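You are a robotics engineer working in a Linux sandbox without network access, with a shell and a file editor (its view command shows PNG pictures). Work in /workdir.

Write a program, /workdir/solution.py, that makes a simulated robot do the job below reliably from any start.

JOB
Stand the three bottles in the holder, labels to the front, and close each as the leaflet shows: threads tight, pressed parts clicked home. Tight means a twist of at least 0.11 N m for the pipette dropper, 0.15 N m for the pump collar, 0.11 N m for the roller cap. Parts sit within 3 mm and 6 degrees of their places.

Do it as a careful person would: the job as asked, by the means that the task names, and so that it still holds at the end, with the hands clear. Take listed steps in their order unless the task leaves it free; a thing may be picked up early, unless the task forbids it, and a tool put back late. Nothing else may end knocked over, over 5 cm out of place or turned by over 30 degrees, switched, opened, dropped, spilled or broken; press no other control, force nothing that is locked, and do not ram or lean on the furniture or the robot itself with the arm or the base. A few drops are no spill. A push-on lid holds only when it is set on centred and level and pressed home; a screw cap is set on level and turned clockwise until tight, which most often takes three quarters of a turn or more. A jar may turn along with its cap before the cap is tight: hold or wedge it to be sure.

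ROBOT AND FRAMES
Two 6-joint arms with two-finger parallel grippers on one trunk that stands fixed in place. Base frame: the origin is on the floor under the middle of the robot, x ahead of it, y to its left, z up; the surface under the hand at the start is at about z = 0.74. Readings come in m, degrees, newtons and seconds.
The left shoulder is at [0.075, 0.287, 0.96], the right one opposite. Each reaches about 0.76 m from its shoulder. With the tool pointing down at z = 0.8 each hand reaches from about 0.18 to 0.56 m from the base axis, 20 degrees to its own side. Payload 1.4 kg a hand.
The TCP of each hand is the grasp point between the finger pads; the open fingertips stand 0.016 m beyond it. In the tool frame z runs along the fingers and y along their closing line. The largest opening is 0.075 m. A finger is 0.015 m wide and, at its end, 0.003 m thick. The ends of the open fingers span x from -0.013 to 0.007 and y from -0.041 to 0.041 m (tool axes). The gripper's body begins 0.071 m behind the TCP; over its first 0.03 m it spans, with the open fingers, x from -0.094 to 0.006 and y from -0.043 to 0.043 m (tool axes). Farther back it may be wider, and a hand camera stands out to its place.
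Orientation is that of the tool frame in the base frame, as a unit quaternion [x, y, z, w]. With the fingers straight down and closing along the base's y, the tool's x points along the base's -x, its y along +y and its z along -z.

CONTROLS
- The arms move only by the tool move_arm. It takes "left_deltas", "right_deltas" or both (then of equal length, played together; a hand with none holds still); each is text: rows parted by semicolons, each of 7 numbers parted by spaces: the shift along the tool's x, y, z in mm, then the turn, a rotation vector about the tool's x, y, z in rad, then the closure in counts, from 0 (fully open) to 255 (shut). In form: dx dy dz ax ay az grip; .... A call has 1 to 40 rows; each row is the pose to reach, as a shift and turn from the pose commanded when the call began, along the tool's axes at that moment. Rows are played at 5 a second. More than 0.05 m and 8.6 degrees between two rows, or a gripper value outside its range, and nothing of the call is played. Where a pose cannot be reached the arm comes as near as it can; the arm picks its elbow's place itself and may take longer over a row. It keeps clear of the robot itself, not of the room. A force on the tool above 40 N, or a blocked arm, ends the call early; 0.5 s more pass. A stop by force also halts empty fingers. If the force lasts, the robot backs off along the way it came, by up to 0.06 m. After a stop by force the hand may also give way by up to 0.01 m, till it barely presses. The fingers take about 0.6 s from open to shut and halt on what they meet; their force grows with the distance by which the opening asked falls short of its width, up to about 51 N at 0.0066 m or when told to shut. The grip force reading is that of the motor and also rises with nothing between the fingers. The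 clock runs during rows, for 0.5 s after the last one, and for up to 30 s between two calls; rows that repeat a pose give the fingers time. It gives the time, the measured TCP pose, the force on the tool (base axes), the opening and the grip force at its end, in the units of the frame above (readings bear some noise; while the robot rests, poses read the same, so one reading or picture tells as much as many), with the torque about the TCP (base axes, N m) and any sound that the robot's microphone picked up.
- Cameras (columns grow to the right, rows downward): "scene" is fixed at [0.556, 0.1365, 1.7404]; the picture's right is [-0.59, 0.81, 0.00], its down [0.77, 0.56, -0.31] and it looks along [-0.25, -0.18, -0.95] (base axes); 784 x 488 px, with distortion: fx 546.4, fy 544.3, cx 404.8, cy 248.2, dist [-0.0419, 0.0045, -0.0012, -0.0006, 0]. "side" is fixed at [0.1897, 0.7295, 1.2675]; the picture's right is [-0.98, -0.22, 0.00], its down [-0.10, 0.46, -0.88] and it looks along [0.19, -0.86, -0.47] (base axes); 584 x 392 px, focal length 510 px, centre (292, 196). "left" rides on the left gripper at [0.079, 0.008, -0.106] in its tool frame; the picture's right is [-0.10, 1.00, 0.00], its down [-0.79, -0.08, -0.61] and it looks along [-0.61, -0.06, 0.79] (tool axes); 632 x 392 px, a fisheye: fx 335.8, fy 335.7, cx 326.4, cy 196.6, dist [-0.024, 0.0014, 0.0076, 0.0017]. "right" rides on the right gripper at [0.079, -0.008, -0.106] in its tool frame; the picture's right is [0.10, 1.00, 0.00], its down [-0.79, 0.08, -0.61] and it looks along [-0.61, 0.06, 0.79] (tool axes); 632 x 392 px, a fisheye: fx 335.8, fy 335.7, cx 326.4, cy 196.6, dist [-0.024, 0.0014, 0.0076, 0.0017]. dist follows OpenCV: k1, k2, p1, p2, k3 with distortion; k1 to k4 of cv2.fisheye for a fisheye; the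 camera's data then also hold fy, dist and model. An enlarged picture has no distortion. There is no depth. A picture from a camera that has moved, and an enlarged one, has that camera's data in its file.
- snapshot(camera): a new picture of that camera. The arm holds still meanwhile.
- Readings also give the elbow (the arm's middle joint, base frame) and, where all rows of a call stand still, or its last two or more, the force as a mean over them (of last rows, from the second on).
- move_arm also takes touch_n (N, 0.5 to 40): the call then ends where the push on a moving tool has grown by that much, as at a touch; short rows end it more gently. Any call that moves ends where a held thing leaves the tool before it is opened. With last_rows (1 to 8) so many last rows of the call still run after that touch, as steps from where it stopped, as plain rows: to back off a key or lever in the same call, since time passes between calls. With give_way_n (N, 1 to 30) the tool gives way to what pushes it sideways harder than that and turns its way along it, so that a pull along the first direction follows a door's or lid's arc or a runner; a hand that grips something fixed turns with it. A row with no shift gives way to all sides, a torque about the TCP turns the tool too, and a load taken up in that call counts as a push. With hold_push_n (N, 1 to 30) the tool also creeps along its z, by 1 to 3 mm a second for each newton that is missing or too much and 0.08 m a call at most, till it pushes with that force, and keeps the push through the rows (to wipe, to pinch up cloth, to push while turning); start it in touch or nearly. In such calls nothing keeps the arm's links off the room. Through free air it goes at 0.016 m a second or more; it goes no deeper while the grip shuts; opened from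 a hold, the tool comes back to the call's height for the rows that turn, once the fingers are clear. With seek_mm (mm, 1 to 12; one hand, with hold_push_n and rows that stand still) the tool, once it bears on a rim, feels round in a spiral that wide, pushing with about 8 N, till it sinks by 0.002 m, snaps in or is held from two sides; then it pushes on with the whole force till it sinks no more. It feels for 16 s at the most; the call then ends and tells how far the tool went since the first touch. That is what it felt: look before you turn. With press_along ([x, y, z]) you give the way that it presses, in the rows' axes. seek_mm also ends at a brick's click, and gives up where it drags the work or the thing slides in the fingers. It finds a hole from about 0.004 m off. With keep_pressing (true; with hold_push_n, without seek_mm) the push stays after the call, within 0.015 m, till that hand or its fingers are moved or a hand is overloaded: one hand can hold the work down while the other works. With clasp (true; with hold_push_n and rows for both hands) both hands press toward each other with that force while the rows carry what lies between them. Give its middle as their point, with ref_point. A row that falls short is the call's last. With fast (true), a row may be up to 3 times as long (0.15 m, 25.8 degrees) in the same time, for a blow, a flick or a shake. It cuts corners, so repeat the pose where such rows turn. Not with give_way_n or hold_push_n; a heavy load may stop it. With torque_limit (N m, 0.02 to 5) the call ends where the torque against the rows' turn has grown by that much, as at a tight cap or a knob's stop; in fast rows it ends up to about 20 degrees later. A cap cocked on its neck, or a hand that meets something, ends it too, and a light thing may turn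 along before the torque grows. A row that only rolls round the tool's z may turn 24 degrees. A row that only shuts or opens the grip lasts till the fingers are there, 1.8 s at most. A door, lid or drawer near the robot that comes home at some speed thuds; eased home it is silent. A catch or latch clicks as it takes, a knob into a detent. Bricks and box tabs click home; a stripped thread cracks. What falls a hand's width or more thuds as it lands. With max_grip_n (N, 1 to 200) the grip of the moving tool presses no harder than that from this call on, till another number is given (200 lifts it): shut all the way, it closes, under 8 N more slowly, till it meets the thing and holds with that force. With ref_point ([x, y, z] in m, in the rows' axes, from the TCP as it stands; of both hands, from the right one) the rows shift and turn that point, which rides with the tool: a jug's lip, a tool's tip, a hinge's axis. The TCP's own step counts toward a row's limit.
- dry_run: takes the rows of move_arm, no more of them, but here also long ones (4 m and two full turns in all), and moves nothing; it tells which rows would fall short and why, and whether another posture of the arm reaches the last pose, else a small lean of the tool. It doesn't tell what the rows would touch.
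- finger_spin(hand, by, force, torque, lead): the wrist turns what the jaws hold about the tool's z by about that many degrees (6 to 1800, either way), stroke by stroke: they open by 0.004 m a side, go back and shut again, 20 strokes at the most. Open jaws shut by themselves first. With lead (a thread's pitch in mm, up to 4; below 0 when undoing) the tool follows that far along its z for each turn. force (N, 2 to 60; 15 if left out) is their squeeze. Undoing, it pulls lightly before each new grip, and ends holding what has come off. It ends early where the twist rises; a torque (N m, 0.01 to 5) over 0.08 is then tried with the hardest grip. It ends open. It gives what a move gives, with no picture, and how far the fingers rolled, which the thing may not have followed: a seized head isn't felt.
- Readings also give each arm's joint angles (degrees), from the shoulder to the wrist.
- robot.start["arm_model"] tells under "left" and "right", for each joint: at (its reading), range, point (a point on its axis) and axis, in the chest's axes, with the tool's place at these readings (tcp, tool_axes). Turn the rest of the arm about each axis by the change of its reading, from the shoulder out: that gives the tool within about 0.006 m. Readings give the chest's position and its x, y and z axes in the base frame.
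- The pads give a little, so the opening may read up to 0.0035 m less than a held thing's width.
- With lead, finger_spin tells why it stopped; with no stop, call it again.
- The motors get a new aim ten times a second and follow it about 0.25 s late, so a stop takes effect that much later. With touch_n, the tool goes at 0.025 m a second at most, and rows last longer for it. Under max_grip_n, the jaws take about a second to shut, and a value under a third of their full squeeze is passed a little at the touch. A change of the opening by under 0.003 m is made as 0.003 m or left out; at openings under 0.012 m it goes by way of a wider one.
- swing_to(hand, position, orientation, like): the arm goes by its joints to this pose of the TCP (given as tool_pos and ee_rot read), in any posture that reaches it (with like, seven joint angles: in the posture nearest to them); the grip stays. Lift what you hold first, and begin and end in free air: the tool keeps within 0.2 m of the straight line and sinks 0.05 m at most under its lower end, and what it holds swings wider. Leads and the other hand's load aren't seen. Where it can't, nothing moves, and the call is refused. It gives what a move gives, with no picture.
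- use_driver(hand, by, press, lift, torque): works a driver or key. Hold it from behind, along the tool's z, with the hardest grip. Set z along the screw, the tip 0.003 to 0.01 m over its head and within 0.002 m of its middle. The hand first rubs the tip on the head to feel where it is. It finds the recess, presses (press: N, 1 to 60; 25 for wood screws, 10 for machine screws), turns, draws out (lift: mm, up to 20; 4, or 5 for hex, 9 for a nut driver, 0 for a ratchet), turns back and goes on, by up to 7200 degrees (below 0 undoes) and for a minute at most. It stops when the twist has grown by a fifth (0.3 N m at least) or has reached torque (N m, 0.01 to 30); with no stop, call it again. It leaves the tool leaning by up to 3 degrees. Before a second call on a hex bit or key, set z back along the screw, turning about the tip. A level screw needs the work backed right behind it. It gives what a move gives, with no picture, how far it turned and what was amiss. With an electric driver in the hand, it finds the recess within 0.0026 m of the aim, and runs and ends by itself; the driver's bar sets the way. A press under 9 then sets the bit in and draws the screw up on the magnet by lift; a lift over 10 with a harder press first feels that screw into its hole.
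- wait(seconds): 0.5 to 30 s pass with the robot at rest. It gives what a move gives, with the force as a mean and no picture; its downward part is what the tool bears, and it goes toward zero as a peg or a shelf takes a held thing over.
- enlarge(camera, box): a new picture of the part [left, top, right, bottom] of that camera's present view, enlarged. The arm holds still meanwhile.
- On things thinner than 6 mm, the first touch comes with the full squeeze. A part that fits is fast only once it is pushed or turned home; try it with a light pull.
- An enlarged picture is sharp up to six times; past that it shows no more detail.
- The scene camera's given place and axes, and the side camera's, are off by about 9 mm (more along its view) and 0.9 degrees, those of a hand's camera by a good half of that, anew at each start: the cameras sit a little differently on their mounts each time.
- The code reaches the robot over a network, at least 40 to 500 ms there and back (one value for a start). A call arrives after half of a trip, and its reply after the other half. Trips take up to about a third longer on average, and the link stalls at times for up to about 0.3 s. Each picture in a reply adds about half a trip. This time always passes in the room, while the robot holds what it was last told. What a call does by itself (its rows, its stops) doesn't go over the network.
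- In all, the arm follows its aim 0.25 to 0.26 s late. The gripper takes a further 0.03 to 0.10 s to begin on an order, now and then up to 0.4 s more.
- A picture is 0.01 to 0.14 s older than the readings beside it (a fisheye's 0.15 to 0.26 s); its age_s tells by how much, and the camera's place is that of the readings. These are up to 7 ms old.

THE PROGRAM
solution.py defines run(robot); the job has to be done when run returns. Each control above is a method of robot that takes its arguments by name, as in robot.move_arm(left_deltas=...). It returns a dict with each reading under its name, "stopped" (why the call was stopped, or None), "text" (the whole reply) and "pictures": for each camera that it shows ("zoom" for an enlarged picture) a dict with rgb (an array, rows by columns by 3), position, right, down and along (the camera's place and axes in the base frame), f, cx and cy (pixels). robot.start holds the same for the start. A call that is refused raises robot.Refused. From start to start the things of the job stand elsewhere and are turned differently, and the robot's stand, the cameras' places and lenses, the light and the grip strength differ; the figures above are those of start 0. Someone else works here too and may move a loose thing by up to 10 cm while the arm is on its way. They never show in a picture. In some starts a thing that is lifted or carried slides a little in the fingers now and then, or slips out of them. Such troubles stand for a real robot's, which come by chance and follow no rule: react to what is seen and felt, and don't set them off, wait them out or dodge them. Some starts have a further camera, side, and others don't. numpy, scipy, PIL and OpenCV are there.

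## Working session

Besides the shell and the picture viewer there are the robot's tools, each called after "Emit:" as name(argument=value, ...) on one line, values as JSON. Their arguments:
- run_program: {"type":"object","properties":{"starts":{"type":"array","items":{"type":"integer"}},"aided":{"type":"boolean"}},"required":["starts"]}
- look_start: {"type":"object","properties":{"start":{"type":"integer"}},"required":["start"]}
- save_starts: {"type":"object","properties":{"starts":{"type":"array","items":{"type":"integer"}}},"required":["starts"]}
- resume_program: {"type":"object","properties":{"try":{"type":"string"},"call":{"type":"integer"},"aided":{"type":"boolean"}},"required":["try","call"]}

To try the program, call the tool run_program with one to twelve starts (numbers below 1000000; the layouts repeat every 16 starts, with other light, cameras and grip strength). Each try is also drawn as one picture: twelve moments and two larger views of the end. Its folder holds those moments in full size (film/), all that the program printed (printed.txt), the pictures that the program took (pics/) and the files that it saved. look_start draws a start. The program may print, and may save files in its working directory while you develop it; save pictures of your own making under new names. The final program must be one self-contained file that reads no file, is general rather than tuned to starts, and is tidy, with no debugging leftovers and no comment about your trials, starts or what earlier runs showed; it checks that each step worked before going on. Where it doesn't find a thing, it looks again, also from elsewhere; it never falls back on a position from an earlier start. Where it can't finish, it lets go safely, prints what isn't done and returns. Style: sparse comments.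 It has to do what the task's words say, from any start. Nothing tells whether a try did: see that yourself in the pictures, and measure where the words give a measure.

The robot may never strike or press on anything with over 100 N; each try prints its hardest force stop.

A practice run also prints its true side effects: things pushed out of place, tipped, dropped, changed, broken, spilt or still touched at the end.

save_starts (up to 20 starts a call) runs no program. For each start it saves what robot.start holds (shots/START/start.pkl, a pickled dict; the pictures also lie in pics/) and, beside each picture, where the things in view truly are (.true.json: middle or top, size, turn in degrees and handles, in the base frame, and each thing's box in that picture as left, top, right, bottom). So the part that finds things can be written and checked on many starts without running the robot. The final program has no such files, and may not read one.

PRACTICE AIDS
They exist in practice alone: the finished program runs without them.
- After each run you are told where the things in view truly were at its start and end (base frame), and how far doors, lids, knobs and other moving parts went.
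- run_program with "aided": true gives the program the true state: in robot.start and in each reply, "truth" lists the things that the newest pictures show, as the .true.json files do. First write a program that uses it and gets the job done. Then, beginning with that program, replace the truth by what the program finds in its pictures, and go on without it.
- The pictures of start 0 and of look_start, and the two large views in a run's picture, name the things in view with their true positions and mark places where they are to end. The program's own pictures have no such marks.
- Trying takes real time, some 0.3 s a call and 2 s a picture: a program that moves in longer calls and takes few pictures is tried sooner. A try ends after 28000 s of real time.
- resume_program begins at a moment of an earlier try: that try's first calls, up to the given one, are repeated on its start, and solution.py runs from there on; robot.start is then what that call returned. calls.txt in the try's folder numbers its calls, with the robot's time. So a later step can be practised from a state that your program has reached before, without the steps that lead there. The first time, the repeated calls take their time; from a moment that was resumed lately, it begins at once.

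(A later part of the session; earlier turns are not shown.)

Emit:
run_program(starts=[3], aided=true)

```text
start 3: the program ran to its end; ended at 3 s after 7 calls; force stops 0; side effects: none; picture: runs/002_start3/film.png
truly, at the start (base frame, m): capping holder middle [0.493, -0.075, 0.758], turned -154.0 degrees; dropper show bottle middle [0.609, 0.079, 0.781], turned -88.0 degrees; spray show bottle middle [0.536, 0.16, 0.781], turned -88.0 degrees; roller show bottle middle [0.611, 0.163, 0.781], turned -88.0 degrees; spray pump middle [0.605, -0.407, 0.789], turned -88.0 degrees; neck wiper middle [0.535, -0.323, 0.75], turned -88.0 degrees; pipette dropper middle [0.605, -0.28, 0.754], turned 151.0 degrees; pump collar middle [0.538, -0.423, 0.751], turned -88.0 degrees; spray button middle [0.464, -0.375, 0.751], turned -88.0 degrees; spray cover middle [0.469, 0.158, 0.767], turned -88.0 degrees; roller ball middle [0.537, -0.373, 0.755], turned -88.0 degrees; roller cap middle [0.494, 0.075, 0.759], turned -88.0 degrees; show bottle tray middle [0.543, 0.119, 0.745], turned -88.0 degrees; closure tray middle [0.532, -0.373, 0.774], turned -88.0 degrees
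truly, at the end (base frame, m): capping holder middle [0.493, -0.075, 0.758], turned -154.0 degrees; dropper show bottle middle [0.609, 0.079, 0.781], turned -88.0 degrees; spray show bottle middle [0.536, 0.16, 0.781], turned -88.0 degrees; roller show bottle middle [0.611, 0.163, 0.781], turned -88.0 degrees; spray pump middle [0.605, -0.407, 0.789], turned -88.0 degrees; neck wiper middle [0.535, -0.323, 0.75], turned -88.0 degrees; pipette dropper middle [0.605, -0.28, 0.754], turned 151.0 degrees; pump collar middle [0.538, -0.423, 0.751], turned -88.0 degrees; spray button middle [0.464, -0.375, 0.751], turned -88.0 degrees; spray cover middle [0.469, 0.158, 0.767], turned -88.0 degrees; roller ball middle [0.537, -0.373, 0.755], turned -88.0 degrees; roller cap middle [0.494, 0.075, 0.759], turned -88.0 degrees; show bottle tray middle [0.543, 0.119, 0.745], turned -88.0 degrees; closure tray middle [0.532, -0.373, 0.774], turned -88.0 degrees
([ 0.2345, -0.9721,  0.    ]), 'down': array([-0.9367, -0.226 , -0.2674]), 'along': array([ 0.26  ,  0.0627, -0.9636]), 'f': 1870.6, 'cx': -336.6, 'cy': 139.7, 'age_s': 0.049} (488, 784, 3) None
bott {'position': array([ 0.2091, -0.0163,  1.8344]), 'right': array([ 0.2345, -0.9721,  0.    ]), 'down': array([-0.9367, -0.226 , -0.2674]), 'along': array([ 0.26  ,  0.0627, -0.9636]), 'f': 2102.5, 'cx': 463.2, 'cy': 355.2, 'age_s': 0.09} (488, 784, 3) None
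[{'name': 'capping holder', 'centre': [0.493, -0.075, 0.758], 'size': [0.21, 0.09, 0.036], 'yaw': -154.0, 'tilt': 0, 'foot_top_z': [0.74, 0.776]}, {'name': 'dropper show bottle', 'centre': [0.609, 0.079, 0.781], 'size': [0.034, 0.034, 0.074], 'yaw': -88.0, 'tilt': 0, 'foot_top_z': [0.744, 0.818]}, {'name': 'spray show bottle', 'centre': [0.536, 0.16, 0.781], 'size': [0.034, 0.034, 0.074], 'yaw': -88.0, 'tilt': 0, 'foot_top_z': [0.744, 0.818]}, {'name': 'roller show bottle', 'centre': [0.611, 0.163, 0.781], 'size': [0.034, 0.034, 0.074], 'yaw': -88.0, 'tilt': 0, 'foot_top_z': [0.744, 0.818]}, {'name': 'spray pump', 'centre': [0.605, -0.407, 0.789], 'size': [0.02, 0.02, 0.079], 'yaw': -88.0, 'tilt': 0, 'foot_top_z': [0.75, 0.829]}, {'name': 'neck wiper', 'centre': [0.535, -0.323, 0.75], 'size': [0.017, 0.017, 0.013], 'yaw': -88.0, 'tilt': 0, 'foot_top_z': [0.744, 0.757]}, {'name': 'pipette dropper', 'centre': [0.605, -0.28, 0.754], 'size': [0.025, 0.025, 0.099], 'yaw': 151.0, 'tilt': 93, 'foot_top_z': [0.738, 0.769]}, {'name': 'pump collar', 'centre': [0.538, -0.423, 0.751], 'size': [0.026, 0.026, 0.014], 'yaw': -88.0, 'tilt': 0, 'foot_top_z': [0.744, 0.758]}, {'name': 'spray button', 'centre': [0.464, -0.375, 0.751], 'size': [0.014, 0.014, 0.014], 'yaw': -88.0, 'tilt': 0, 'foot_top_z': [0.744, 0.758]}, {'name': 'spray cover', 'centre': [0.469, 0.158, 0.767], 'size': [0.033, 0.033, 0.047], 'yaw': -88.0, 'tilt': 0, 'foot_top_z': [0.744, 0.791]}, {'name': 'roller ball', 'centre': [0.537, -0.373, 0.755], 'size': [0.015, 0.015, 0.022], 'yaw': -88.0, 'tilt': 0, 'foot_top_z': [0.744, 0.766]}, {'name': 'roller cap', 'centre': [0.494, 0.075, 0.759], 'size': [0.024, 0.024, 0.031], 'yaw': -88.0, 'tilt': 0, 'foot_top_z': [0.744, 0.775]}, {'name': 'show bottle tray', 'centre': [0.543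, 0.119, 0.745], 'size': [0.17, 0.22, 0.011], 'yaw': -88.0, 'tilt': 0, 'foot_top_z': [0.74, 0.751]}, {'name': 'closure tray', 'centre': [0.532, -0.373, 0.774], 'size': [0.17, 0.22, 0.068], 'yaw': -88.0, 'tilt': 0, 'foot_top_z': [0.74, 0.808]}]
```

```bash
cd /workdir; ls runs runs/002_start3 runs/002_start3/*/; cat runs/002_start3/calls.txt; python3 -c "
import cv2,numpy as np
d='runs/002_start3/'
import glob
g=lambda n:cv2.resize(cv2.imread(glob.glob(d+'**/'+n+'.png',recursive=True)[0]),(784,488))
cv2.imwrite('v/l.png',np.vstack([np.hstack([g('a'),g('b')]),np.hstack([g('c'),g('d')])]))
cv2.imwrite('v/t.png',np.hstack([g('tray'),g('bott')]))
"
```

```text
runs:
002_start3

runs/002_start3:
a.png
all.png
b.png
bott.png
c.png
calls.txt
d.png
film
film.png
pics
printed.txt
solution.py
tray.png

runs/002_start3/film/:
00_0s.png
01_0s.png
02_0s.png
03_0s.png
04_0s.png
05_0s.png
06_3s.png
07_3s.png
08_3s.png
09_3s.png
10_3s.png
11_3s.png

runs/002_start3/pics/:
000_left.json
000_left.png
000_right.json
000_right.png
000_scene.json
000_scene.png
000_side.json
000_side.png
001_zoom.json
001_zoom.png
002_zoom.json
002_zoom.png
003_zoom.json
003_zoom.png
004_zoom.json
004_zoom.png
005_zoom.json
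005_zoom.png
006_zoom.json
006_zoom.png
007_zoom.json
007_zoom.png
1 0.2 s enlarge
2 0.7 s enlarge
3 1.2 s enlarge
4 1.7 s enlarge
5 2.2 s enlarge
6 2.6 s enlarge
7 3.0 s enlarge
```

View /workdir/v/l.png

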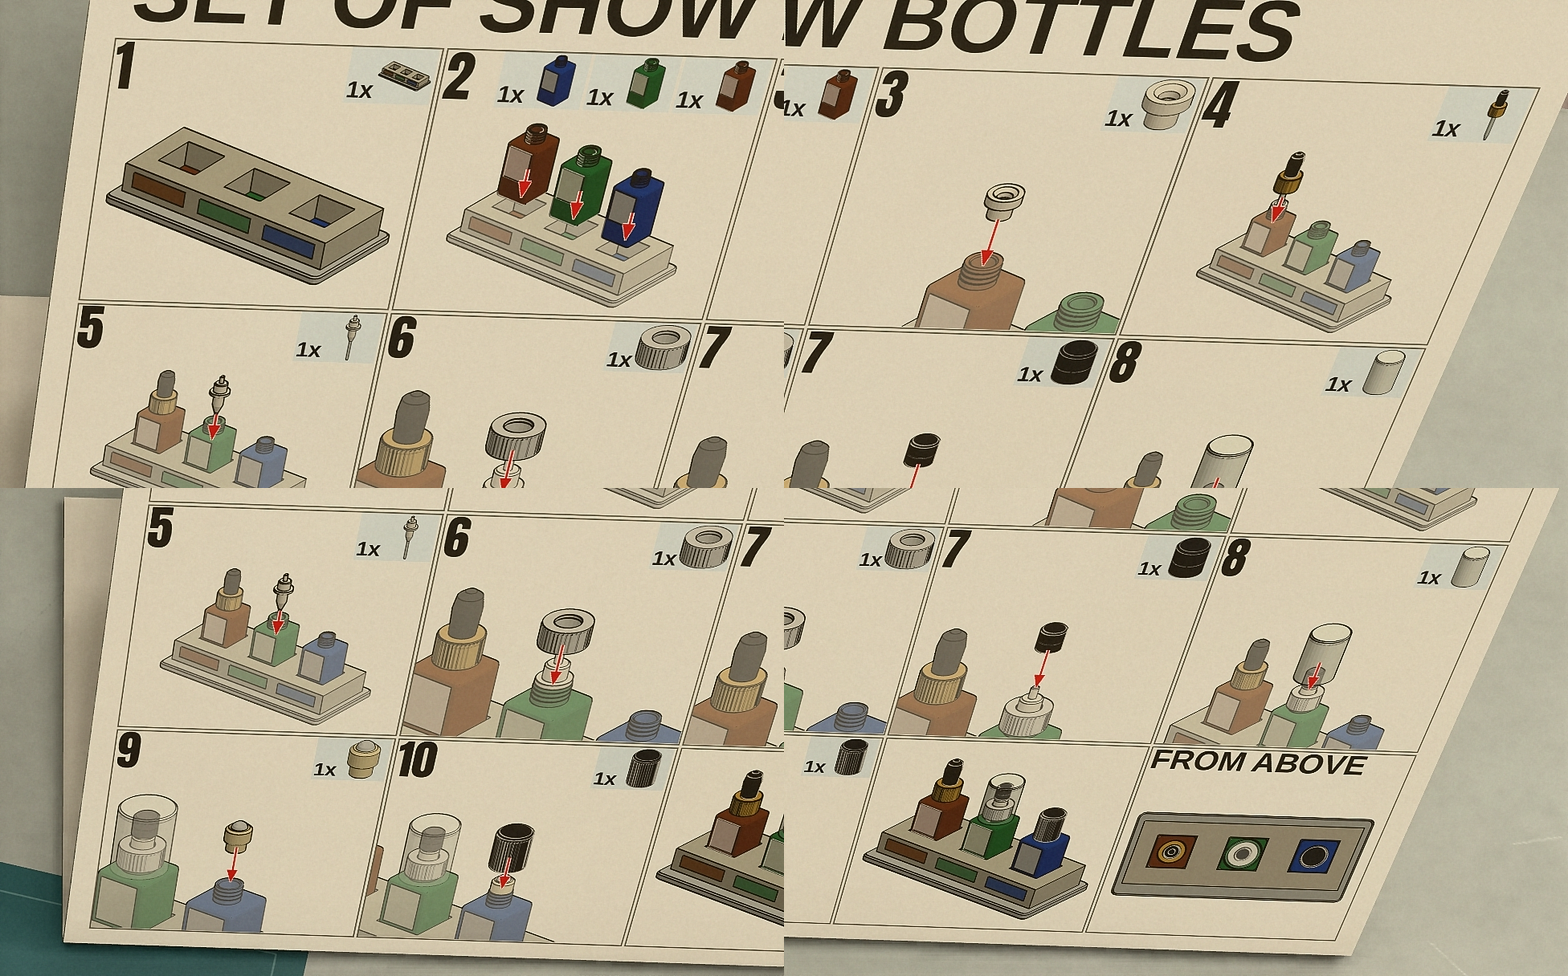

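View /workdir/v/t.png

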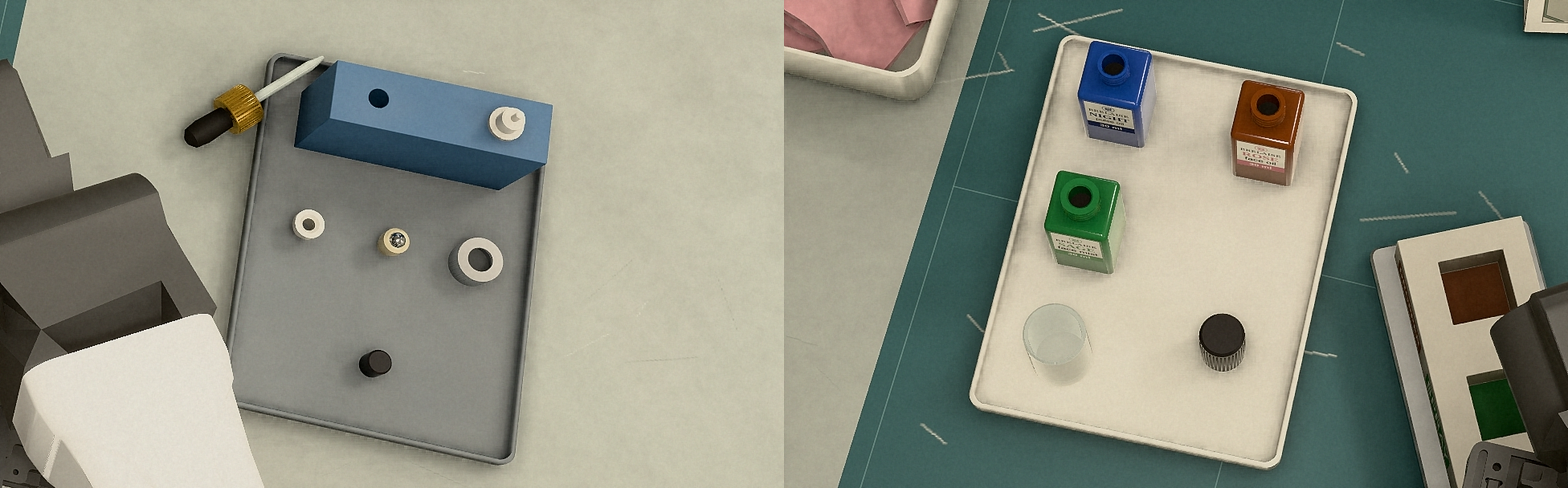

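```bash
cd /workdir
cat > solution.py <<'E'
import cv2, pickle, numpy as np, time
from scipy.spatial.transform import Rotation as Ro
LOG=[]
def run(robot):
    def log(tag,r):
        LOG.append((tag,{k:v for k,v in r.items() if k!='pictures'}))
        print(tag,r['clock'],r['right_tool_pos'],r['right_ee_rot'],r['right_force'],r['right_wrist_torque'],r['right_joint angles'],r['stopped'],list(r['pictures']))
    t=time.time()
    r=robot.swing_to(hand='left',position=[0.25,0.45,1.0],orientation=[0,1,0,0]); print(r['text'])
    r=robot.swing_to(hand='right',position=[0.40,-0.12,0.86],orientation=[0,1,0,0]); log('swing',r)
    r=robot.wait(seconds=1); log('wait',r)
    def mv(rows): return robot.move_arm(right_deltas=';'.join(' '.join('%.4f'%v for v in row)+' 0' for row in rows))
    first=True
    for ax in range(3):
        for s in [1]*8+[-1]*12+[4]:
            d=[0]*6; d[ax]=s
            r=mv([d]); log('ax%d %d'%(ax,s),r)
            if first: print(r['text']); first=False
    print('real',time.time()-t)
    r=robot.dry_run(right_deltas='-300 0 0 0 0 0 0'); print(r)
    pickle.dump(LOG,open('log.pkl','wb'))
E
```

```text
(no output)
```

Emit:
run_program(starts=[0], aided=true)

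```text
start 0: the program ran to its end; ended at 52 s after 67 calls; force stops 0; side effects: none; picture: runs/003_start0/film.png
truly, at the start (base frame, m): capping holder middle [0.39, -0.1, 0.758], turned -134.0 degrees; dropper show bottle middle [0.471, 0.17, 0.781], turned -86.0 degrees; spray show bottle middle [0.395, 0.249, 0.781], turned -86.0 degrees; roller show bottle middle [0.47, 0.254, 0.781], turned -86.0 degrees; spray pump middle [0.442, -0.356, 0.789], turned -90.0 degrees; neck wiper middle [0.375, -0.271, 0.75], turned -91.0 degrees; pipette dropper middle [0.362, -0.264, 0.756], turned -162.0 degrees; pump collar middle [0.375, -0.37, 0.751], turned -90.0 degrees; spray button middle [0.302, -0.32, 0.751], turned -90.0 degrees; spray cover middle [0.328, 0.244, 0.767], turned -86.0 degrees; roller ball middle [0.375, -0.32, 0.755], turned -90.0 degrees; roller cap middle [0.356, 0.162, 0.759], turned -86.0 degrees; closure tray middle [0.37, -0.32, 0.774], turned -90.0 degrees; show bottle tray middle [0.403, 0.207, 0.745], turned -86.0 degrees; show bottle leaflet middle [0.673, -0.16, 0.873], turned -98.0 degrees
truly, at the end (base frame, m): capping holder middle [0.39, -0.1, 0.758], turned -134.0 degrees; dropper show bottle middle [0.471, 0.17, 0.781], turned -86.0 degrees; spray show bottle middle [0.395, 0.249, 0.781], turned -86.0 degrees; roller show bottle middle [0.47, 0.254, 0.781], turned -86.0 degrees; spray pump middle [0.442, -0.356, 0.789], turned -90.0 degrees; neck wiper middle [0.375, -0.271, 0.75], turned -91.0 degrees; pipette dropper middle [0.362, -0.264, 0.756], turned -162.0 degrees; pump collar middle [0.375, -0.37, 0.751], turned -90.0 degrees; spray button middle [0.302, -0.32, 0.751], turned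 -90.0 degrees; spray cover middle [0.328, 0.244, 0.767], turned -86.0 degrees; roller ball middle [0.375, -0.32, 0.755], turned -90.0 degrees; roller cap middle [0.356, 0.162, 0.759], turned -86.0 degrees; closure tray middle [0.37, -0.32, 0.774], turned -90.0 degrees; show bottle leaflet middle [0.673, -0.16, 0.873], turned -98.0 degrees; show bottle tray middle [0.403, 0.207, 0.745], turned -86.0 degrees; face cloth middle [0.546, 0.416, 0.758], its own corners [[0.644, 0.504, 0.756], [0.455, 0.505, 0.747], [0.446, 0.353, 0.747], [0.644, 0.326, 0.751]], 39% lying open
'capping holder', 'centre': [0.39, -0.1, 0.758], 'size': [0.21, 0.09, 0.036], 'yaw': -134.0, 'tilt': 0, 'foot_top_z': [0.74, 0.776]}, {'name': 'dropper show bottle', 'centre': [0.471, 0.17, 0.781], 'size': [0.034, 0.034, 0.074], 'yaw': -86.0, 'tilt': 0, 'foot_top_z': [0.744, 0.818]}, {'name': 'spray show bottle', 'centre': [0.395, 0.249, 0.781], 'size': [0.034, 0.034, 0.074], 'yaw': -86.0, 'tilt': 0, 'foot_top_z': [0.744, 0.818]}, {'name': 'roller show bottle', 'centre': [0.47, 0.254, 0.781], 'size': [0.034, 0.034, 0.074], 'yaw': -86.0, 'tilt': 0, 'foot_top_z': [0.744, 0.818]}, {'name': 'spray pump', 'centre': [0.442, -0.356, 0.789], 'size': [0.02, 0.02, 0.079], 'yaw': -90.0, 'tilt': 0, 'foot_top_z': [0.75, 0.829]}, {'name': 'neck wiper', 'centre': [0.375, -0.271, 0.75], 'size': [0.017, 0.017, 0.013], 'yaw': -91.0, 'tilt': 0, 'foot_top_z': [0.744, 0.757]}, {'name': 'pipette dropper', 'centre': [0.362, -0.264, 0.756], 'size': [0.025, 0.025, 0.099], 'yaw': -162.0, 'tilt': 85, 'foot_top_z': [0.736, 0.775]}, {'name': 'pump collar', 'centre': [0.375, -0.37, 0.751], 'size': [0.026, 0.026, 0.014], 'yaw': -90.0, 'tilt': 0, 'foot_top_z': [0.744, 0.758]}, {'name': 'spray button', 'centre': [0.302, -0.32, 0.751], 'size':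 [0.014, 0.014, 0.014], 'yaw': -90.0, 'tilt': 0, 'foot_top_z': [0.744, 0.758]}, {'name': 'spray cover', 'centre': [0.328, 0.244, 0.767], 'size': [0.033, 0.033, 0.047], 'yaw': -86.0, 'tilt': 0, 'foot_top_z': [0.744, 0.791]}, {'name': 'roller ball', 'centre': [0.375, -0.32, 0.755], 'size': [0.015, 0.015, 0.022], 'yaw': -90.0, 'tilt': 0, 'foot_top_z': [0.744, 0.766]}, {'name': 'roller cap', 'centre': [0.356, 0.162, 0.759], 'size': [0.024, 0.024, 0.031], 'yaw': -86.0, 'tilt': 0, 'foot_top_z': [0.744, 0.775]}, {'name': 'closure tray', 'centre': [0.37, -0.32, 0.774], 'size': [0.17, 0.22, 0.068], 'yaw': -90.0, 'tilt': 0, 'foot_top_z': [0.74, 0.808]}, {'name': 'show bottle leaflet', 'centre': [0.673, -0.16, 0.873], 'size': [0.42, 0.193, 0.265], 'yaw': -98.0, 'tilt': 0, 'foot_top_z': [0.74, 1.005]}, {'name': 'show bottle tray', 'centre': [0.403, 0.207, 0.745], 'size': [0.17, 0.22, 0.011], 'yaw': -86.0, 'tilt': 0, 'foot_top_z': [0.74, 0.751]}, {'name': 'face cloth', 'centre': [0.546, 0.416, 0.758], 'corners': [[0.644, 0.504, 0.756], [0.455, 0.505, 0.747], [0.446, 0.353, 0.747], [0.644, 0.326, 0.751]], 'top_z': 0.788, 'own_corners': [[0.644, 0.504, 0.756], [0.455, 0.505, 0.747], [0.446, 0.353, 0.747], [0.644, 0.326, 0.751]], 'lies_open': 0.39}], 'pictures': {}}
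```

```bash
cd /workdir; cut -c1-200 runs/003_start0/printed.txt | grep -v "^left_\|^chest" | head -120; ls runs/003_start0/pics | wc -l
```

```text
clock: 1.6
right_tool_pos: [0.3217, -0.0954, 0.9673]
right_ee_rot: [-0.004, 1.0, -0.004, 0.004]
right_force: [-0.6, -0.8, -0.2]
right_wrist_torque: [-0.01, -0.01, -0.02]
right_width: 0.075
right_finger_force: 0.1
right_joint angles: [34.2, 21.1, 0.0, 82.3, 76.5, 90.7, 33.8]
right_elbow: [0.155, -0.235, 1.2059]
swing 2.6 [0.3931, -0.1226, 0.865] [0.012, 1.0, -0.01, -0.01] [2.3, 0.7, 1.1] [0.02, 0.13, -0.09] [25.3, 37.1, 0.0, 81.8, 62.6, 90.6, 26.7] None []
wait 4.1 [0.4001, -0.1214, 0.8638] [0.003, 1.0, -0.004, 0.004] [-1.6, -0.9, 1.4] [-0.09, 0.06, -0.05] [25.1, 37.1, 0.0, 81.8, 60.9, 90.6, 25.4] None []
ax0 1 4.9 [0.3999, -0.1212, 0.8638] [0.003, 1.0, -0.004, 0.004] [0.7, -0.1, 1.2] [-0.08, 0.01, -0.03] [25.2, 37.1, 0.0, 81.8, 60.9, 90.6, 25.4] None []
clock: 4.9
right_tool_pos: [0.3999, -0.1212, 0.8638]
right_ee_rot: [0.003, 1.0, -0.004, 0.004]
right_force: [0.7, -0.1, 1.2]
right_wrist_torque: [-0.08, 0.01, -0.03]
right_width: 0.075
right_finger_force: 0.0
right_joint angles: [25.2, 37.1, 0.0, 81.8, 60.9, 90.6, 25.4]
right_elbow: [0.2219, -0.2239, 1.1702]
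right joints allow a turn about the tool's z of: [90.0, -150.0]
ax0 1 5.6 [0.4003, -0.1209, 0.8636] [0.003, 1.0, -0.003, 0.004] [3.4, 0.4, 1.9] [-0.08, 0.03, -0.07] [25.2, 37.1, 0.0, 81.9, 60.7, 90.6, 25.4] None []
ax0 1 6.4 [0.4006, -0.1206, 0.8635] [0.002, 1.0, -0.003, 0.005] [3.0, 1.6, 1.3] [-0.06, 0.03, -0.03] [25.2, 37.1, 0.0, 81.9, 60.6, 90.6, 25.5] None []
ax0 1 7.2 [0.3992, -0.1211, 0.8624] [0.002, 1.0, -0.004, 0.003] [4.7, 1.8, 2.2] [-0.06, 0.01, -0.06] [25.2, 37.1, 0.0, 82.2, 60.6, 90.6, 25.5] None []
ax0 1 7.9 [0.3984, -0.1214, 0.8617] [0.002, 1.0, -0.004, 0.003] [4.3, 1.7, 1.0] [-0.07, 0.06, -0.02] [25.3, 37.1, 0.0, 82.5, 60.4, 90.6, 25.5] None []
ax0 1 8.7 [0.3965, -0.122, 0.8593] [0.002, 1.0, -0.005, 0.0] [5.8, 1.9, 0.8] [-0.13, 0.03, -0.05] [25.3, 37.1, 0.0, 83.1, 60.1, 90.6, 25.5] None []
ax0 1 9.5 [0.3961, -0.1222, 0.8588] [0.002, 1.0, -0.006, 0.0] [5.5, 1.7, 1.1] [-0.08, 0.04, -0.01] [25.3, 37.0, 0.0, 83.2, 60.1, 90.6, 25.5] None []
ax0 1 10.2 [0.3945, -0.1229, 0.8577] [0.002, 1.0, -0.007, -0.003] [7.3, 2.4, 0.2] [-0.07, 0.05, -0.04] [25.3, 37.0, 0.0, 83.6, 60.0, 90.6, 25.5] None []
ax0 -1 11.0 [0.3945, -0.123, 0.8576] [0.002, 1.0, -0.007, -0.003] [4.7, 1.3, 1.1] [-0.1, 0.04, -0.02] [25.3, 37.0, 0.0, 83.6, 60.0, 90.6, 25.5] None []
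ax0 -1 11.8 [0.3945, -0.123, 0.8576] [0.002, 1.0, -0.007, -0.003] [2.7, 0.7, -0.3] [-0.07, 0.0, 0.0] [25.3, 37.0, 0.0, 83.6, 60.0, 90.6, 25.5] None []
ax0 -1 12.5 [0.3945, -0.123, 0.8576] [0.002, 1.0, -0.007, -0.003] [2.0, 0.2, 0.0] [-0.05, -0.01, -0.02] [25.3, 37.0, 0.0, 83.6, 60.0, 90.6, 25.5] None []
ax0 -1 13.3 [0.3947, -0.1233, 0.8576] [0.002, 1.0, -0.007, -0.003] [-0.3, -0.6, -0.8] [-0.06, -0.03, -0.05] [25.2, 37.1, 0.0, 83.6, 60.0, 90.6, 25.4] None []
ax0 -1 14.0 [0.3947, -0.1233, 0.8576] [0.002, 1.0, -0.007, -0.004] [-3.9, -1.3, -1.6] [-0.07, -0.04, -0.05] [25.2, 37.1, 0.0, 83.5, 60.1, 90.6, 25.4] None []
ax0 -1 14.8 [0.3947, -0.1232, 0.8577] [0.002, 1.0, -0.007, -0.004] [-5.3, -3.2, -1.8] [-0.03, -0.04, -0.08] [25.2, 37.1, 0.0, 83.5, 60.1, 90.6, 25.4] None []
ax0 -1 15.6 [0.3959, -0.1227, 0.8585] [0.002, 1.0, -0.006, -0.002] [-7.1, -2.7, -2.7] [-0.07, -0.02, -0.04] [25.2, 37.1, 0.0, 83.2, 60.1, 90.6, 25.4] None []
ax0 -1 16.3 [0.3961, -0.1226, 0.8586] [0.002, 1.0, -0.006, -0.001] [-6.7, -3.4, -1.6] [-0.01, -0.03, -0.08] [25.2, 37.1, 0.0, 83.2, 60.1, 90.6, 25.4] None []
ax0 -1 17.1 [0.3975, -0.1226, 0.8591] [0.003, 1.0, -0.005, 0.001] [-6.8, -3.6, -1.6] [-0.02, -0.05, -0.06] [25.1, 37.1, 0.0, 82.9, 60.1, 90.6, 25.4] None []
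ax0 -1 17.8 [0.3993, -0.122, 0.8604] [0.003, 1.0, -0.004, 0.003] [-8.0, -4.1, -1.4] [-0.02, -0.08, -0.05] [25.1, 37.2, 0.0, 82.6, 60.1, 90.6, 25.4] None []
ax0 -1 18.6 [0.4009, -0.1214, 0.8618] [0.003, 1.0, -0.003, 0.005] [-8.6, -3.5, -1.0] [-0.04, -0.08, -0.04] [25.1, 37.2, 0.0, 82.2, 60.2, 90.6, 25.3] None []
ax0 -1 19.4 [0.4025, -0.1206, 0.863] [0.002, 1.0, -0.002, 0.008] [-9.1, -4.0, 0.1] [-0.03, -0.08, -0.05] [25.1, 37.2, 0.0, 81.8, 60.3, 90.6, 25.3] None []
ax0 4 20.1 [0.4022, -0.1203, 0.8629] [0.002, 1.0, -0.002, 0.008] [-0.8, 0.6, 1.2] [-0.05, -0.02, -0.04] [25.1, 37.2, 0.0, 81.8, 60.3, 90.6, 25.3] None []
ax1 1 20.9 [0.4018, -0.12, 0.863] [0.001, 1.0, -0.002, 0.007] [-1.5, -1.0, 1.3] [-0.06, -0.01, -0.03] [25.2, 37.2, 0.0, 81.8, 60.3, 90.6, 25.3] None []
ax1 1 21.6 [0.4018, -0.12, 0.8629] [0.001, 1.0, -0.002, 0.007] [-2.6, -2.2, -0.2] [-0.08, -0.03, 0.01] [25.3, 37.2, 0.0, 81.8, 60.3, 90.6, 25.3] None []
ax1 1 22.4 [0.4016, -0.1196, 0.8629] [0.0, 1.0, -0.002, 0.007] [-3.7, -2.6, 0.0] [-0.04, -0.05, 0.02] [25.3, 37.2, 0.0, 81.8, 60.3, 90.6, 25.3] None []
ax1 1 23.2 [0.4015, -0.1193, 0.8628] [0.0, 1.0, -0.002, 0.007] [-5.8, -3.5, -0.6] [-0.04, -0.06, 0.01] [25.3, 37.2, 0.0, 81.8, 60.3, 90.5, 25.4] None []
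ax1 1 23.9 [0.4015, -0.1191, 0.8629] [0.0, 1.0, -0.002, 0.007] [-6.1, -3.8, -0.4] [-0.05, -0.04, 0.03] [25.4, 37.2, 0.0, 81.8, 60.3, 90.5, 25.4] None []
ax1 1 24.7 [0.4014, -0.1189, 0.8629] [0.0, 1.0, -0.002, 0.007] [-7.6, -5.0, 0.1] [-0.01, -0.06, 0.04] [25.4, 37.3, 0.0, 81.7, 60.4, 90.5, 25.4] None []
ax1 1 25.4 [0.4011, -0.1184, 0.8629] [-0.001, 1.0, -0.002, 0.007] [-8.3, -4.3, -0.4] [-0.04, -0.08, 0.08] [25.5, 37.3, 0.0, 81.7, 60.4, 90.5, 25.4] None []
ax1 1 26.2 [0.4008, -0.117, 0.863] [-0.002, 1.0, -0.002, 0.007] [-9.2, -5.3, -0.9] [-0.04, -0.04, 0.06] [25.7, 37.4, 0.0, 81.6, 60.5, 90.5, 25.4] None []
ax1 -1 27.0 [0.4008, -0.1169, 0.8631] [-0.002, 1.0, -0.002, 0.007] [-8.0, -4.3, -1.4] [-0.05, -0.05, 0.04] [25.7, 37.4, 0.0, 81.5, 60.5, 90.5, 25.4] None []
ax1 -1 27.7 [0.4009, -0.117, 0.8631] [-0.002, 1.0, -0.002, 0.007] [-6.6, -3.4, -0.8] [-0.06, -0.05, 0.03] [25.7, 37.4, 0.0, 81.5, 60.5, 90.5, 25.4] None []
ax1 -1 28.5 [0.4011, -0.1172, 0.8631] [-0.002, 1.0, -0.002, 0.007] [-4.3, -2.5, 0.1] [-0.04, -0.02, 0.02] [25.6, 37.4, 0.0, 81.5, 60.5, 90.5, 25.4] None []
ax1 -1 29.3 [0.4012, -0.1174, 0.8631] [-0.002, 1.0, -0.002, 0.007] [-4.7, -1.6, 0.4] [-0.03, -0.05, -0.04] [25.6, 37.4, 0.0, 81.5, 60.5, 90.5, 25.4] None []
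ax1 -1 30.1 [0.4014, -0.1178, 0.863] [-0.001, 1.0, -0.002, 0.007] [-2.2, -1.1, 0.6] [0.0, -0.05, -0.04] [25.5, 37.4, 0.0, 81.5, 60.5, 90.5, 25.4] None []
ax1 -1 30.9 [0.4016, -0.1182, 0.8629] [-0.001, 1.0, -0.002, 0.007] [-2.5, -1.1, 0.5] [-0.04, -0.04, -0.01] [25.4, 37.4, 0.0, 81.5, 60.5, 90.5, 25.4] None []
ax1 -1 31.6 [0.4018, -0.1186, 0.8631] [0.0, 1.0, -0.002, 0.007] [-1.2, 0.4, 1.0] [-0.07, -0.05, -0.04] [25.4, 37.4, 0.0, 81.5, 60.5, 90.5, 25.3] None []
ax1 -1 32.4 [0.4018, -0.1187, 0.8631] [0.0, 1.0, -0.002, 0.007] [-0.6, -0.3, 2.0] [-0.05, -0.04, -0.06] [25.4, 37.4, 0.0, 81.6, 60.4, 90.5, 25.3] None []
ax1 -1 33.1 [0.4018, -0.1188, 0.8631] [0.0, 1.0, -0.002, 0.007] [1.8, 1.4, 1.7] [-0.04, 0.0, -0.06] [25.3, 37.4, 0.0, 81.6, 60.4, 90.5, 25.3] None []
ax1 -1 33.9 [0.4019, -0.119, 0.863] [0.0, 1.0, -0.002, 0.007] [1.1, 1.6, 0.5] [-0.05, -0.02, -0.05] [25.3, 37.4, 0.0, 81.6, 60.4, 90.5, 25.3] None []
ax1 -1 34.7 [0.4021, -0.1197, 0.8629] [-0.001, 1.0, -0.002, 0.007] [3.4, 1.0, 1.1] [-0.06, 0.02, -0.05] [25.2, 37.4, 0.0, 81.6, 60.4, 90.5, 25.1] None []
ax1 -1 35.4 [0.4024, -0.1206, 0.8629] [-0.001, 1.0, -0.002, 0.007] [2.7, 3.0, 0.9] [-0.08, 0.04, -0.02] [25.1, 37.4, 0.0, 81.6, 60.4, 90.5, 25.0] None []
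ax1 4 36.2 [0.4022, -0.1203, 0.8629] [-0.002, 1.0, -0.002, 0.007] [1.1, 0.7, 0.8] [-0.02, -0.03, 0.01] [25.2, 37.4, 0.0, 81.6, 60.4, 90.5, 25.0] None []
ax2 1 37.0 [0.4021, -0.1203, 0.8629] [-0.002, 1.0, -0.002, 0.007] [0.8, 1.5, 1.5] [-0.03, -0.02, 0.03] [25.2, 37.4, 0.0, 81.6, 60.4, 90.5, 25.0] None []
ax2 1 37.7 [0.4023, -0.1201, 0.8626] [-0.002, 1.0, -0.002, 0.007] [1.1, 2.1, 0.9] [-0.07, 0.01, -0.01] [25.2, 37.4, 0.0, 81.6, 60.4, 90.5, 25.0] None []
ax2 1 38.5 [0.4024, -0.1204, 0.8625] [-0.002, 1.0, -0.002, 0.007] [2.2, 1.4, 2.2] [-0.06, 0.03, -0.02] [25.2, 37.4, 0.0, 81.6, 60.4, 90.5, 25.0] None []
ax2 1 39.2 [0.4027, -0.12, 0.8623] [-0.002, 1.0, -0.002, 0.008] [2.2, 0.7, 1.3] [-0.09, 0.04, -0.02] [25.2, 37.4, 0.0, 81.7, 60.3, 90.5, 25.0] None []
ax2 1 40.1 [0.4029, -0.1194, 0.8622] [-0.002, 1.0, -0.001, 0.009] [0.9, 1.9, 1.5] [-0.1, 0.05, 0.04] [25.2, 37.4, 0.0, 81.7, 60.1, 90.5, 25.0] None []
ax2 1 40.9 [0.403, -0.1192, 0.8616] [-0.002, 1.0, -0.001, 0.009] [1.8, 2.4, 2.1] [-0.07, 0.02, 0.03] [25.2, 37.4, 0.0, 81.8, 59.9, 90.5, 25.0] None []
ax2 1 41.6 [0.4035, -0.1194, 0.8614] [-0.002, 1.0, -0.001, 0.01] [0.7, 1.1, 2.5] [-0.07, 0.03, 0.01] [25.2, 37.4, 0.0, 81.9, 59.8, 90.5, 25.0] None []
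ax2 1 42.4 [0.404, -0.1192, 0.8612] [-0.002, 1.0, 0.0, 0.01] [1.7, 0.7, 2.4] [-0.12, 0.05, -0.01] [25.2, 37.4, 0.0, 81.9, 59.6, 90.5, 25.0] None []
ax2 -1 43.1 [0.4035, -0.1194, 0.8604] [-0.002, 1.0, 0.0, 0.01] [1.3, 1.2, 2.1] [-0.1, 0.03, 0.0] [25.2, 37.4, 0.0, 82.0, 59.5, 90.5, 25.0] None []
ax2 -1 44.0 [0.4033, -0.1195, 0.8603] [-0.002, 1.0, -0.001, 0.01] [2.0, 0.9, 1.6] [-0.07, 0.02, -0.03] [25.2, 37.4, 0.0, 82.1, 59.5, 90.5, 25.0] None []
ax2 -1 44.8 [0.4032, -0.1194, 0.8602] [-0.002, 1.0, -0.001, 0.01] [0.5, 0.4, 0.6] [-0.03, -0.02, 0.01] [25.2, 37.4, 0.0, 82.1, 59.5, 90.5, 25.0] None []
ax2 -1 45.5 [0.4033, -0.1198, 0.8602] [-0.002, 1.0, -0.001, 0.01] [-0.5, 0.5, 1.5] [-0.06, -0.03, -0.04] [25.2, 37.4, 0.0, 82.1, 59.6, 90.5, 25.0] None []
ax2 -1 46.3 [0.4031, -0.1196, 0.8602] [-0.002, 1.0, -0.001, 0.01] [-0.3, -0.2, 0.7] [-0.02, -0.02, -0.02] [25.2, 37.4, 0.0, 82.1, 59.6, 90.5, 25.0] None []
ax2 -1 47.0 [0.4029, -0.1199, 0.8602] [-0.002, 1.0, -0.001, 0.009] [-1.9, -1.4, 0.2] [-0.01, -0.07, -0.04] [25.2, 37.4, 0.0, 82.1, 59.6, 90.5, 25.0] None []
ax2 -1 47.8 [0.4024, -0.1199, 0.8605] [-0.002, 1.0, -0.001, 0.008] [-0.4, -0.9, 0.2] [-0.01, -0.07, 0.01] [25.2, 37.4, 0.0, 82.1, 59.8, 90.5, 25.0] None []
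ax2 -1 48.6 [0.4016, -0.1205, 0.8605] [-0.002, 1.0, -0.002, 0.006] [-2.4, -0.8, -0.5] [-0.02, -0.06, -0.04] [25.2, 37.4, 0.0, 82.1, 60.0, 90.5, 25.0] None []
ax2 -1 49.3 [0.4008, -0.1207, 0.8607] [-0.002, 1.0, -0.003, 0.004] [-1.6, -0.7, -0.6] [-0.02, -0.09, 0.02] [25.2, 37.4, 0.0, 82.1, 60.2, 90.5, 25.0] None []
ax2 -1 50.1 [0.4005, -0.121, 0.8608] [-0.002, 1.0, -0.003, 0.004] [-2.8, -1.2, -1.2] [0.0, -0.06, -0.04] [25.2, 37.4, 0.0, 82.0, 60.3, 90.5, 25.0] None []
ax2 -1 50.9 [0.3999, -0.1213, 0.8609] [-0.002, 1.0, -0.004, 0.003] [-2.2, -1.3, -0.5] [-0.01, -0.07, 0.04] [25.2, 37.4, 0.0, 82.0, 60.5, 90.5, 25.0] None []
ax2 -1 51.6 [0.3991, -0.1214, 0.8612] [-0.002, 1.0, -0.004, 0.001] [-3.6, -1.3, -2.5] [0.0, -0.1, -0.01] [25.2, 37.4, 0.0, 82.0, 60.7, 90.5, 25.0] None []
ax2 4 52.4 [0.3993, -0.1217, 0.8611] [-0.001, 1.0, -0.004, 0.001] [-1.3, -0.9, -0.1] [-0.06, 0.01, -0.02] [25.1, 37.4, 0.0, 82.0, 60.7, 90.5, 25.0] None []
real 32.91698741912842
{'stopped': None, 'text': 'right hand would fall short: row 1 (row 1: joint 4 at its end (1 is at the shoulder); short by 0.2 m and 0.0 degrees; no clear posture reaches the last pose from here)', 'ri
8
```

```bash
cd /workdir; mkdir -p src tools; cat > /tmp/k.py <<'E'
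import pickle,numpy as np
from scipy.spatial.transform import Rotation as Ro
np.set_printoptions(precision=4,suppress=True,linewidth=160)
idx=[0,1,3,4,5,6]
def unwind(m,ref):
    at=np.radians(m['at'])[idx];P=np.array(m['point'])[idx];A=np.array(m['axis'])[idx]
    R=np.eye(3);t=np.zeros(3);Ps=[];As=[]
    for i in range(6):
        Ps.append(R@P[i]+t);As.append(R@A[i])
        r=Ro.from_rotvec(A[i]/np.linalg.norm(A[i])*(ref[i]-at[i])).as_matrix()
        t=t+R@(P[i]-r@P[i]);R=R@r
    return np.array(Ps),np.array(As),R@np.array(m['tcp'])+t,R@np.array(m['tool_axes']).T
for h in('left','right'):
    o=[unwind(pickle.load(open(f'shots/{s}/start.pkl','rb'))['arm_model'][h],np.radians([0,0,90,90,90,0])) for s in range(16)]
    for k in range(4):
        print(h,k);print(np.mean([x[k] for x in o],0),'sd',np.std([x[k] for x in o],0).max())
m=pickle.load(open(f'shots/0/start.pkl','rb'))['arm_model']['right']
L=pickle.load(open('runs/003_start0/log.pkl','rb'))
for tag,r in L[:40:5]:
    _,_,p,R=unwind(m,np.radians(r['right_joint angles'])[idx])
    print(p+r['chest position']-r['right_tool_pos'],np.degrees((Ro.from_matrix(R)*Ro.from_quat(r['right_ee_rot']).inv()).as_rotvec()),r['chest position'])
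print([k for k in L[5][1]])
E
python3 /tmp/k.py
```

```text
left 0
[[ 0.06    0.3    -0.0409]
 [ 0.08    0.3    -0.    ]
 [ 0.08    0.3     0.264 ]
 [ 0.325   0.3     0.324 ]
 [ 0.3645  0.3     0.25  ]
 [ 0.325   0.3     0.2147]] sd 4.031473980331614e-05
left 1
[[ 0.  0. -1.]
 [-0.  1.  0.]
 [-0.  1.  0.]
 [-0.  1.  0.]
 [ 1. -0. -0.]
 [ 0.  0.  1.]] sd 0.00012593260422602955
left 2
[0.281  0.3    0.0837] sd 3.950171255249919e-05
left 3
[[-1.  0. -0.]
 [ 0.  1. -0.]
 [ 0. -0. -1.]] sd 0.00012593260422602939
right 0
[[ 0.06   -0.3    -0.0409]
 [ 0.08   -0.3    -0.    ]
 [ 0.08   -0.3     0.264 ]
 [ 0.325  -0.3     0.324 ]
 [ 0.3645 -0.3     0.25  ]
 [ 0.325  -0.3     0.2147]] sd 4.0110379430824576e-05
right 1
[[ 0.  0.  1.]
 [-0.  1.  0.]
 [-0.  1. -0.]
 [-0.  1. -0.]
 [-1.  0. -0.]
 [ 0.  0. -1.]] sd 0.00010929337421006755
right 2
[ 0.281  -0.3     0.0837] sd 4.853173201468954e-05
right 3
[[-1. -0.  0.]
 [-0.  1.  0.]
 [-0.  0. -1.]] sd 9.712426859249284e-05
[0.0003 0.0001 0.0002] [-0.0493 -0.0623 -0.0113] [0.0001, -0.0, 0.9599]
[ 0.     -0.0003 -0.0001] [-0.0384 -0.006  -0.0667] [0.0, -0.0, 0.9599]
[-0.      0.0001  0.    ] [ 0.0053 -0.0611  0.0374] [0.0, -0.0, 0.9599]
[ 0.     -0.0003 -0.0003] [-0.0369 -0.0838  0.0383] [0.0, -0.0, 0.9599]
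[-0.     -0.0001 -0.0004] [-0.0272 -0.0462  0.1464] [0.0, -0.0, 0.9599]
[0.0002 0.0001 0.    ] [-0.0116 -0.0894  0.0011] [0.0, -0.0, 0.9599]
[-0.0005  0.0001 -0.0005] [-0.0046  0.1332  0.073 ] [0.0, -0.0, 0.9599]
[ 0.0001 -0.     -0.0001] [ 0.0381  0.0432 -0.0123] [0.0, -0.0, 0.9599]
['stopped', 'text', 'clock', 'left_tool_pos', 'left_ee_rot', 'left_force', 'left_wrist_torque', 'left_width', 'left_finger_force', 'left_joint angles', 'left_elbow', 'right_tool_pos', 'right_ee_rot', 'right_force', 'right_wrist_torque', 'right_width', 'right_finger_force', 'right_joint angles', 'right_elbow', "right joints allow a turn about the tool's z of", 'chest position', 'chest axes', 'truth']
```

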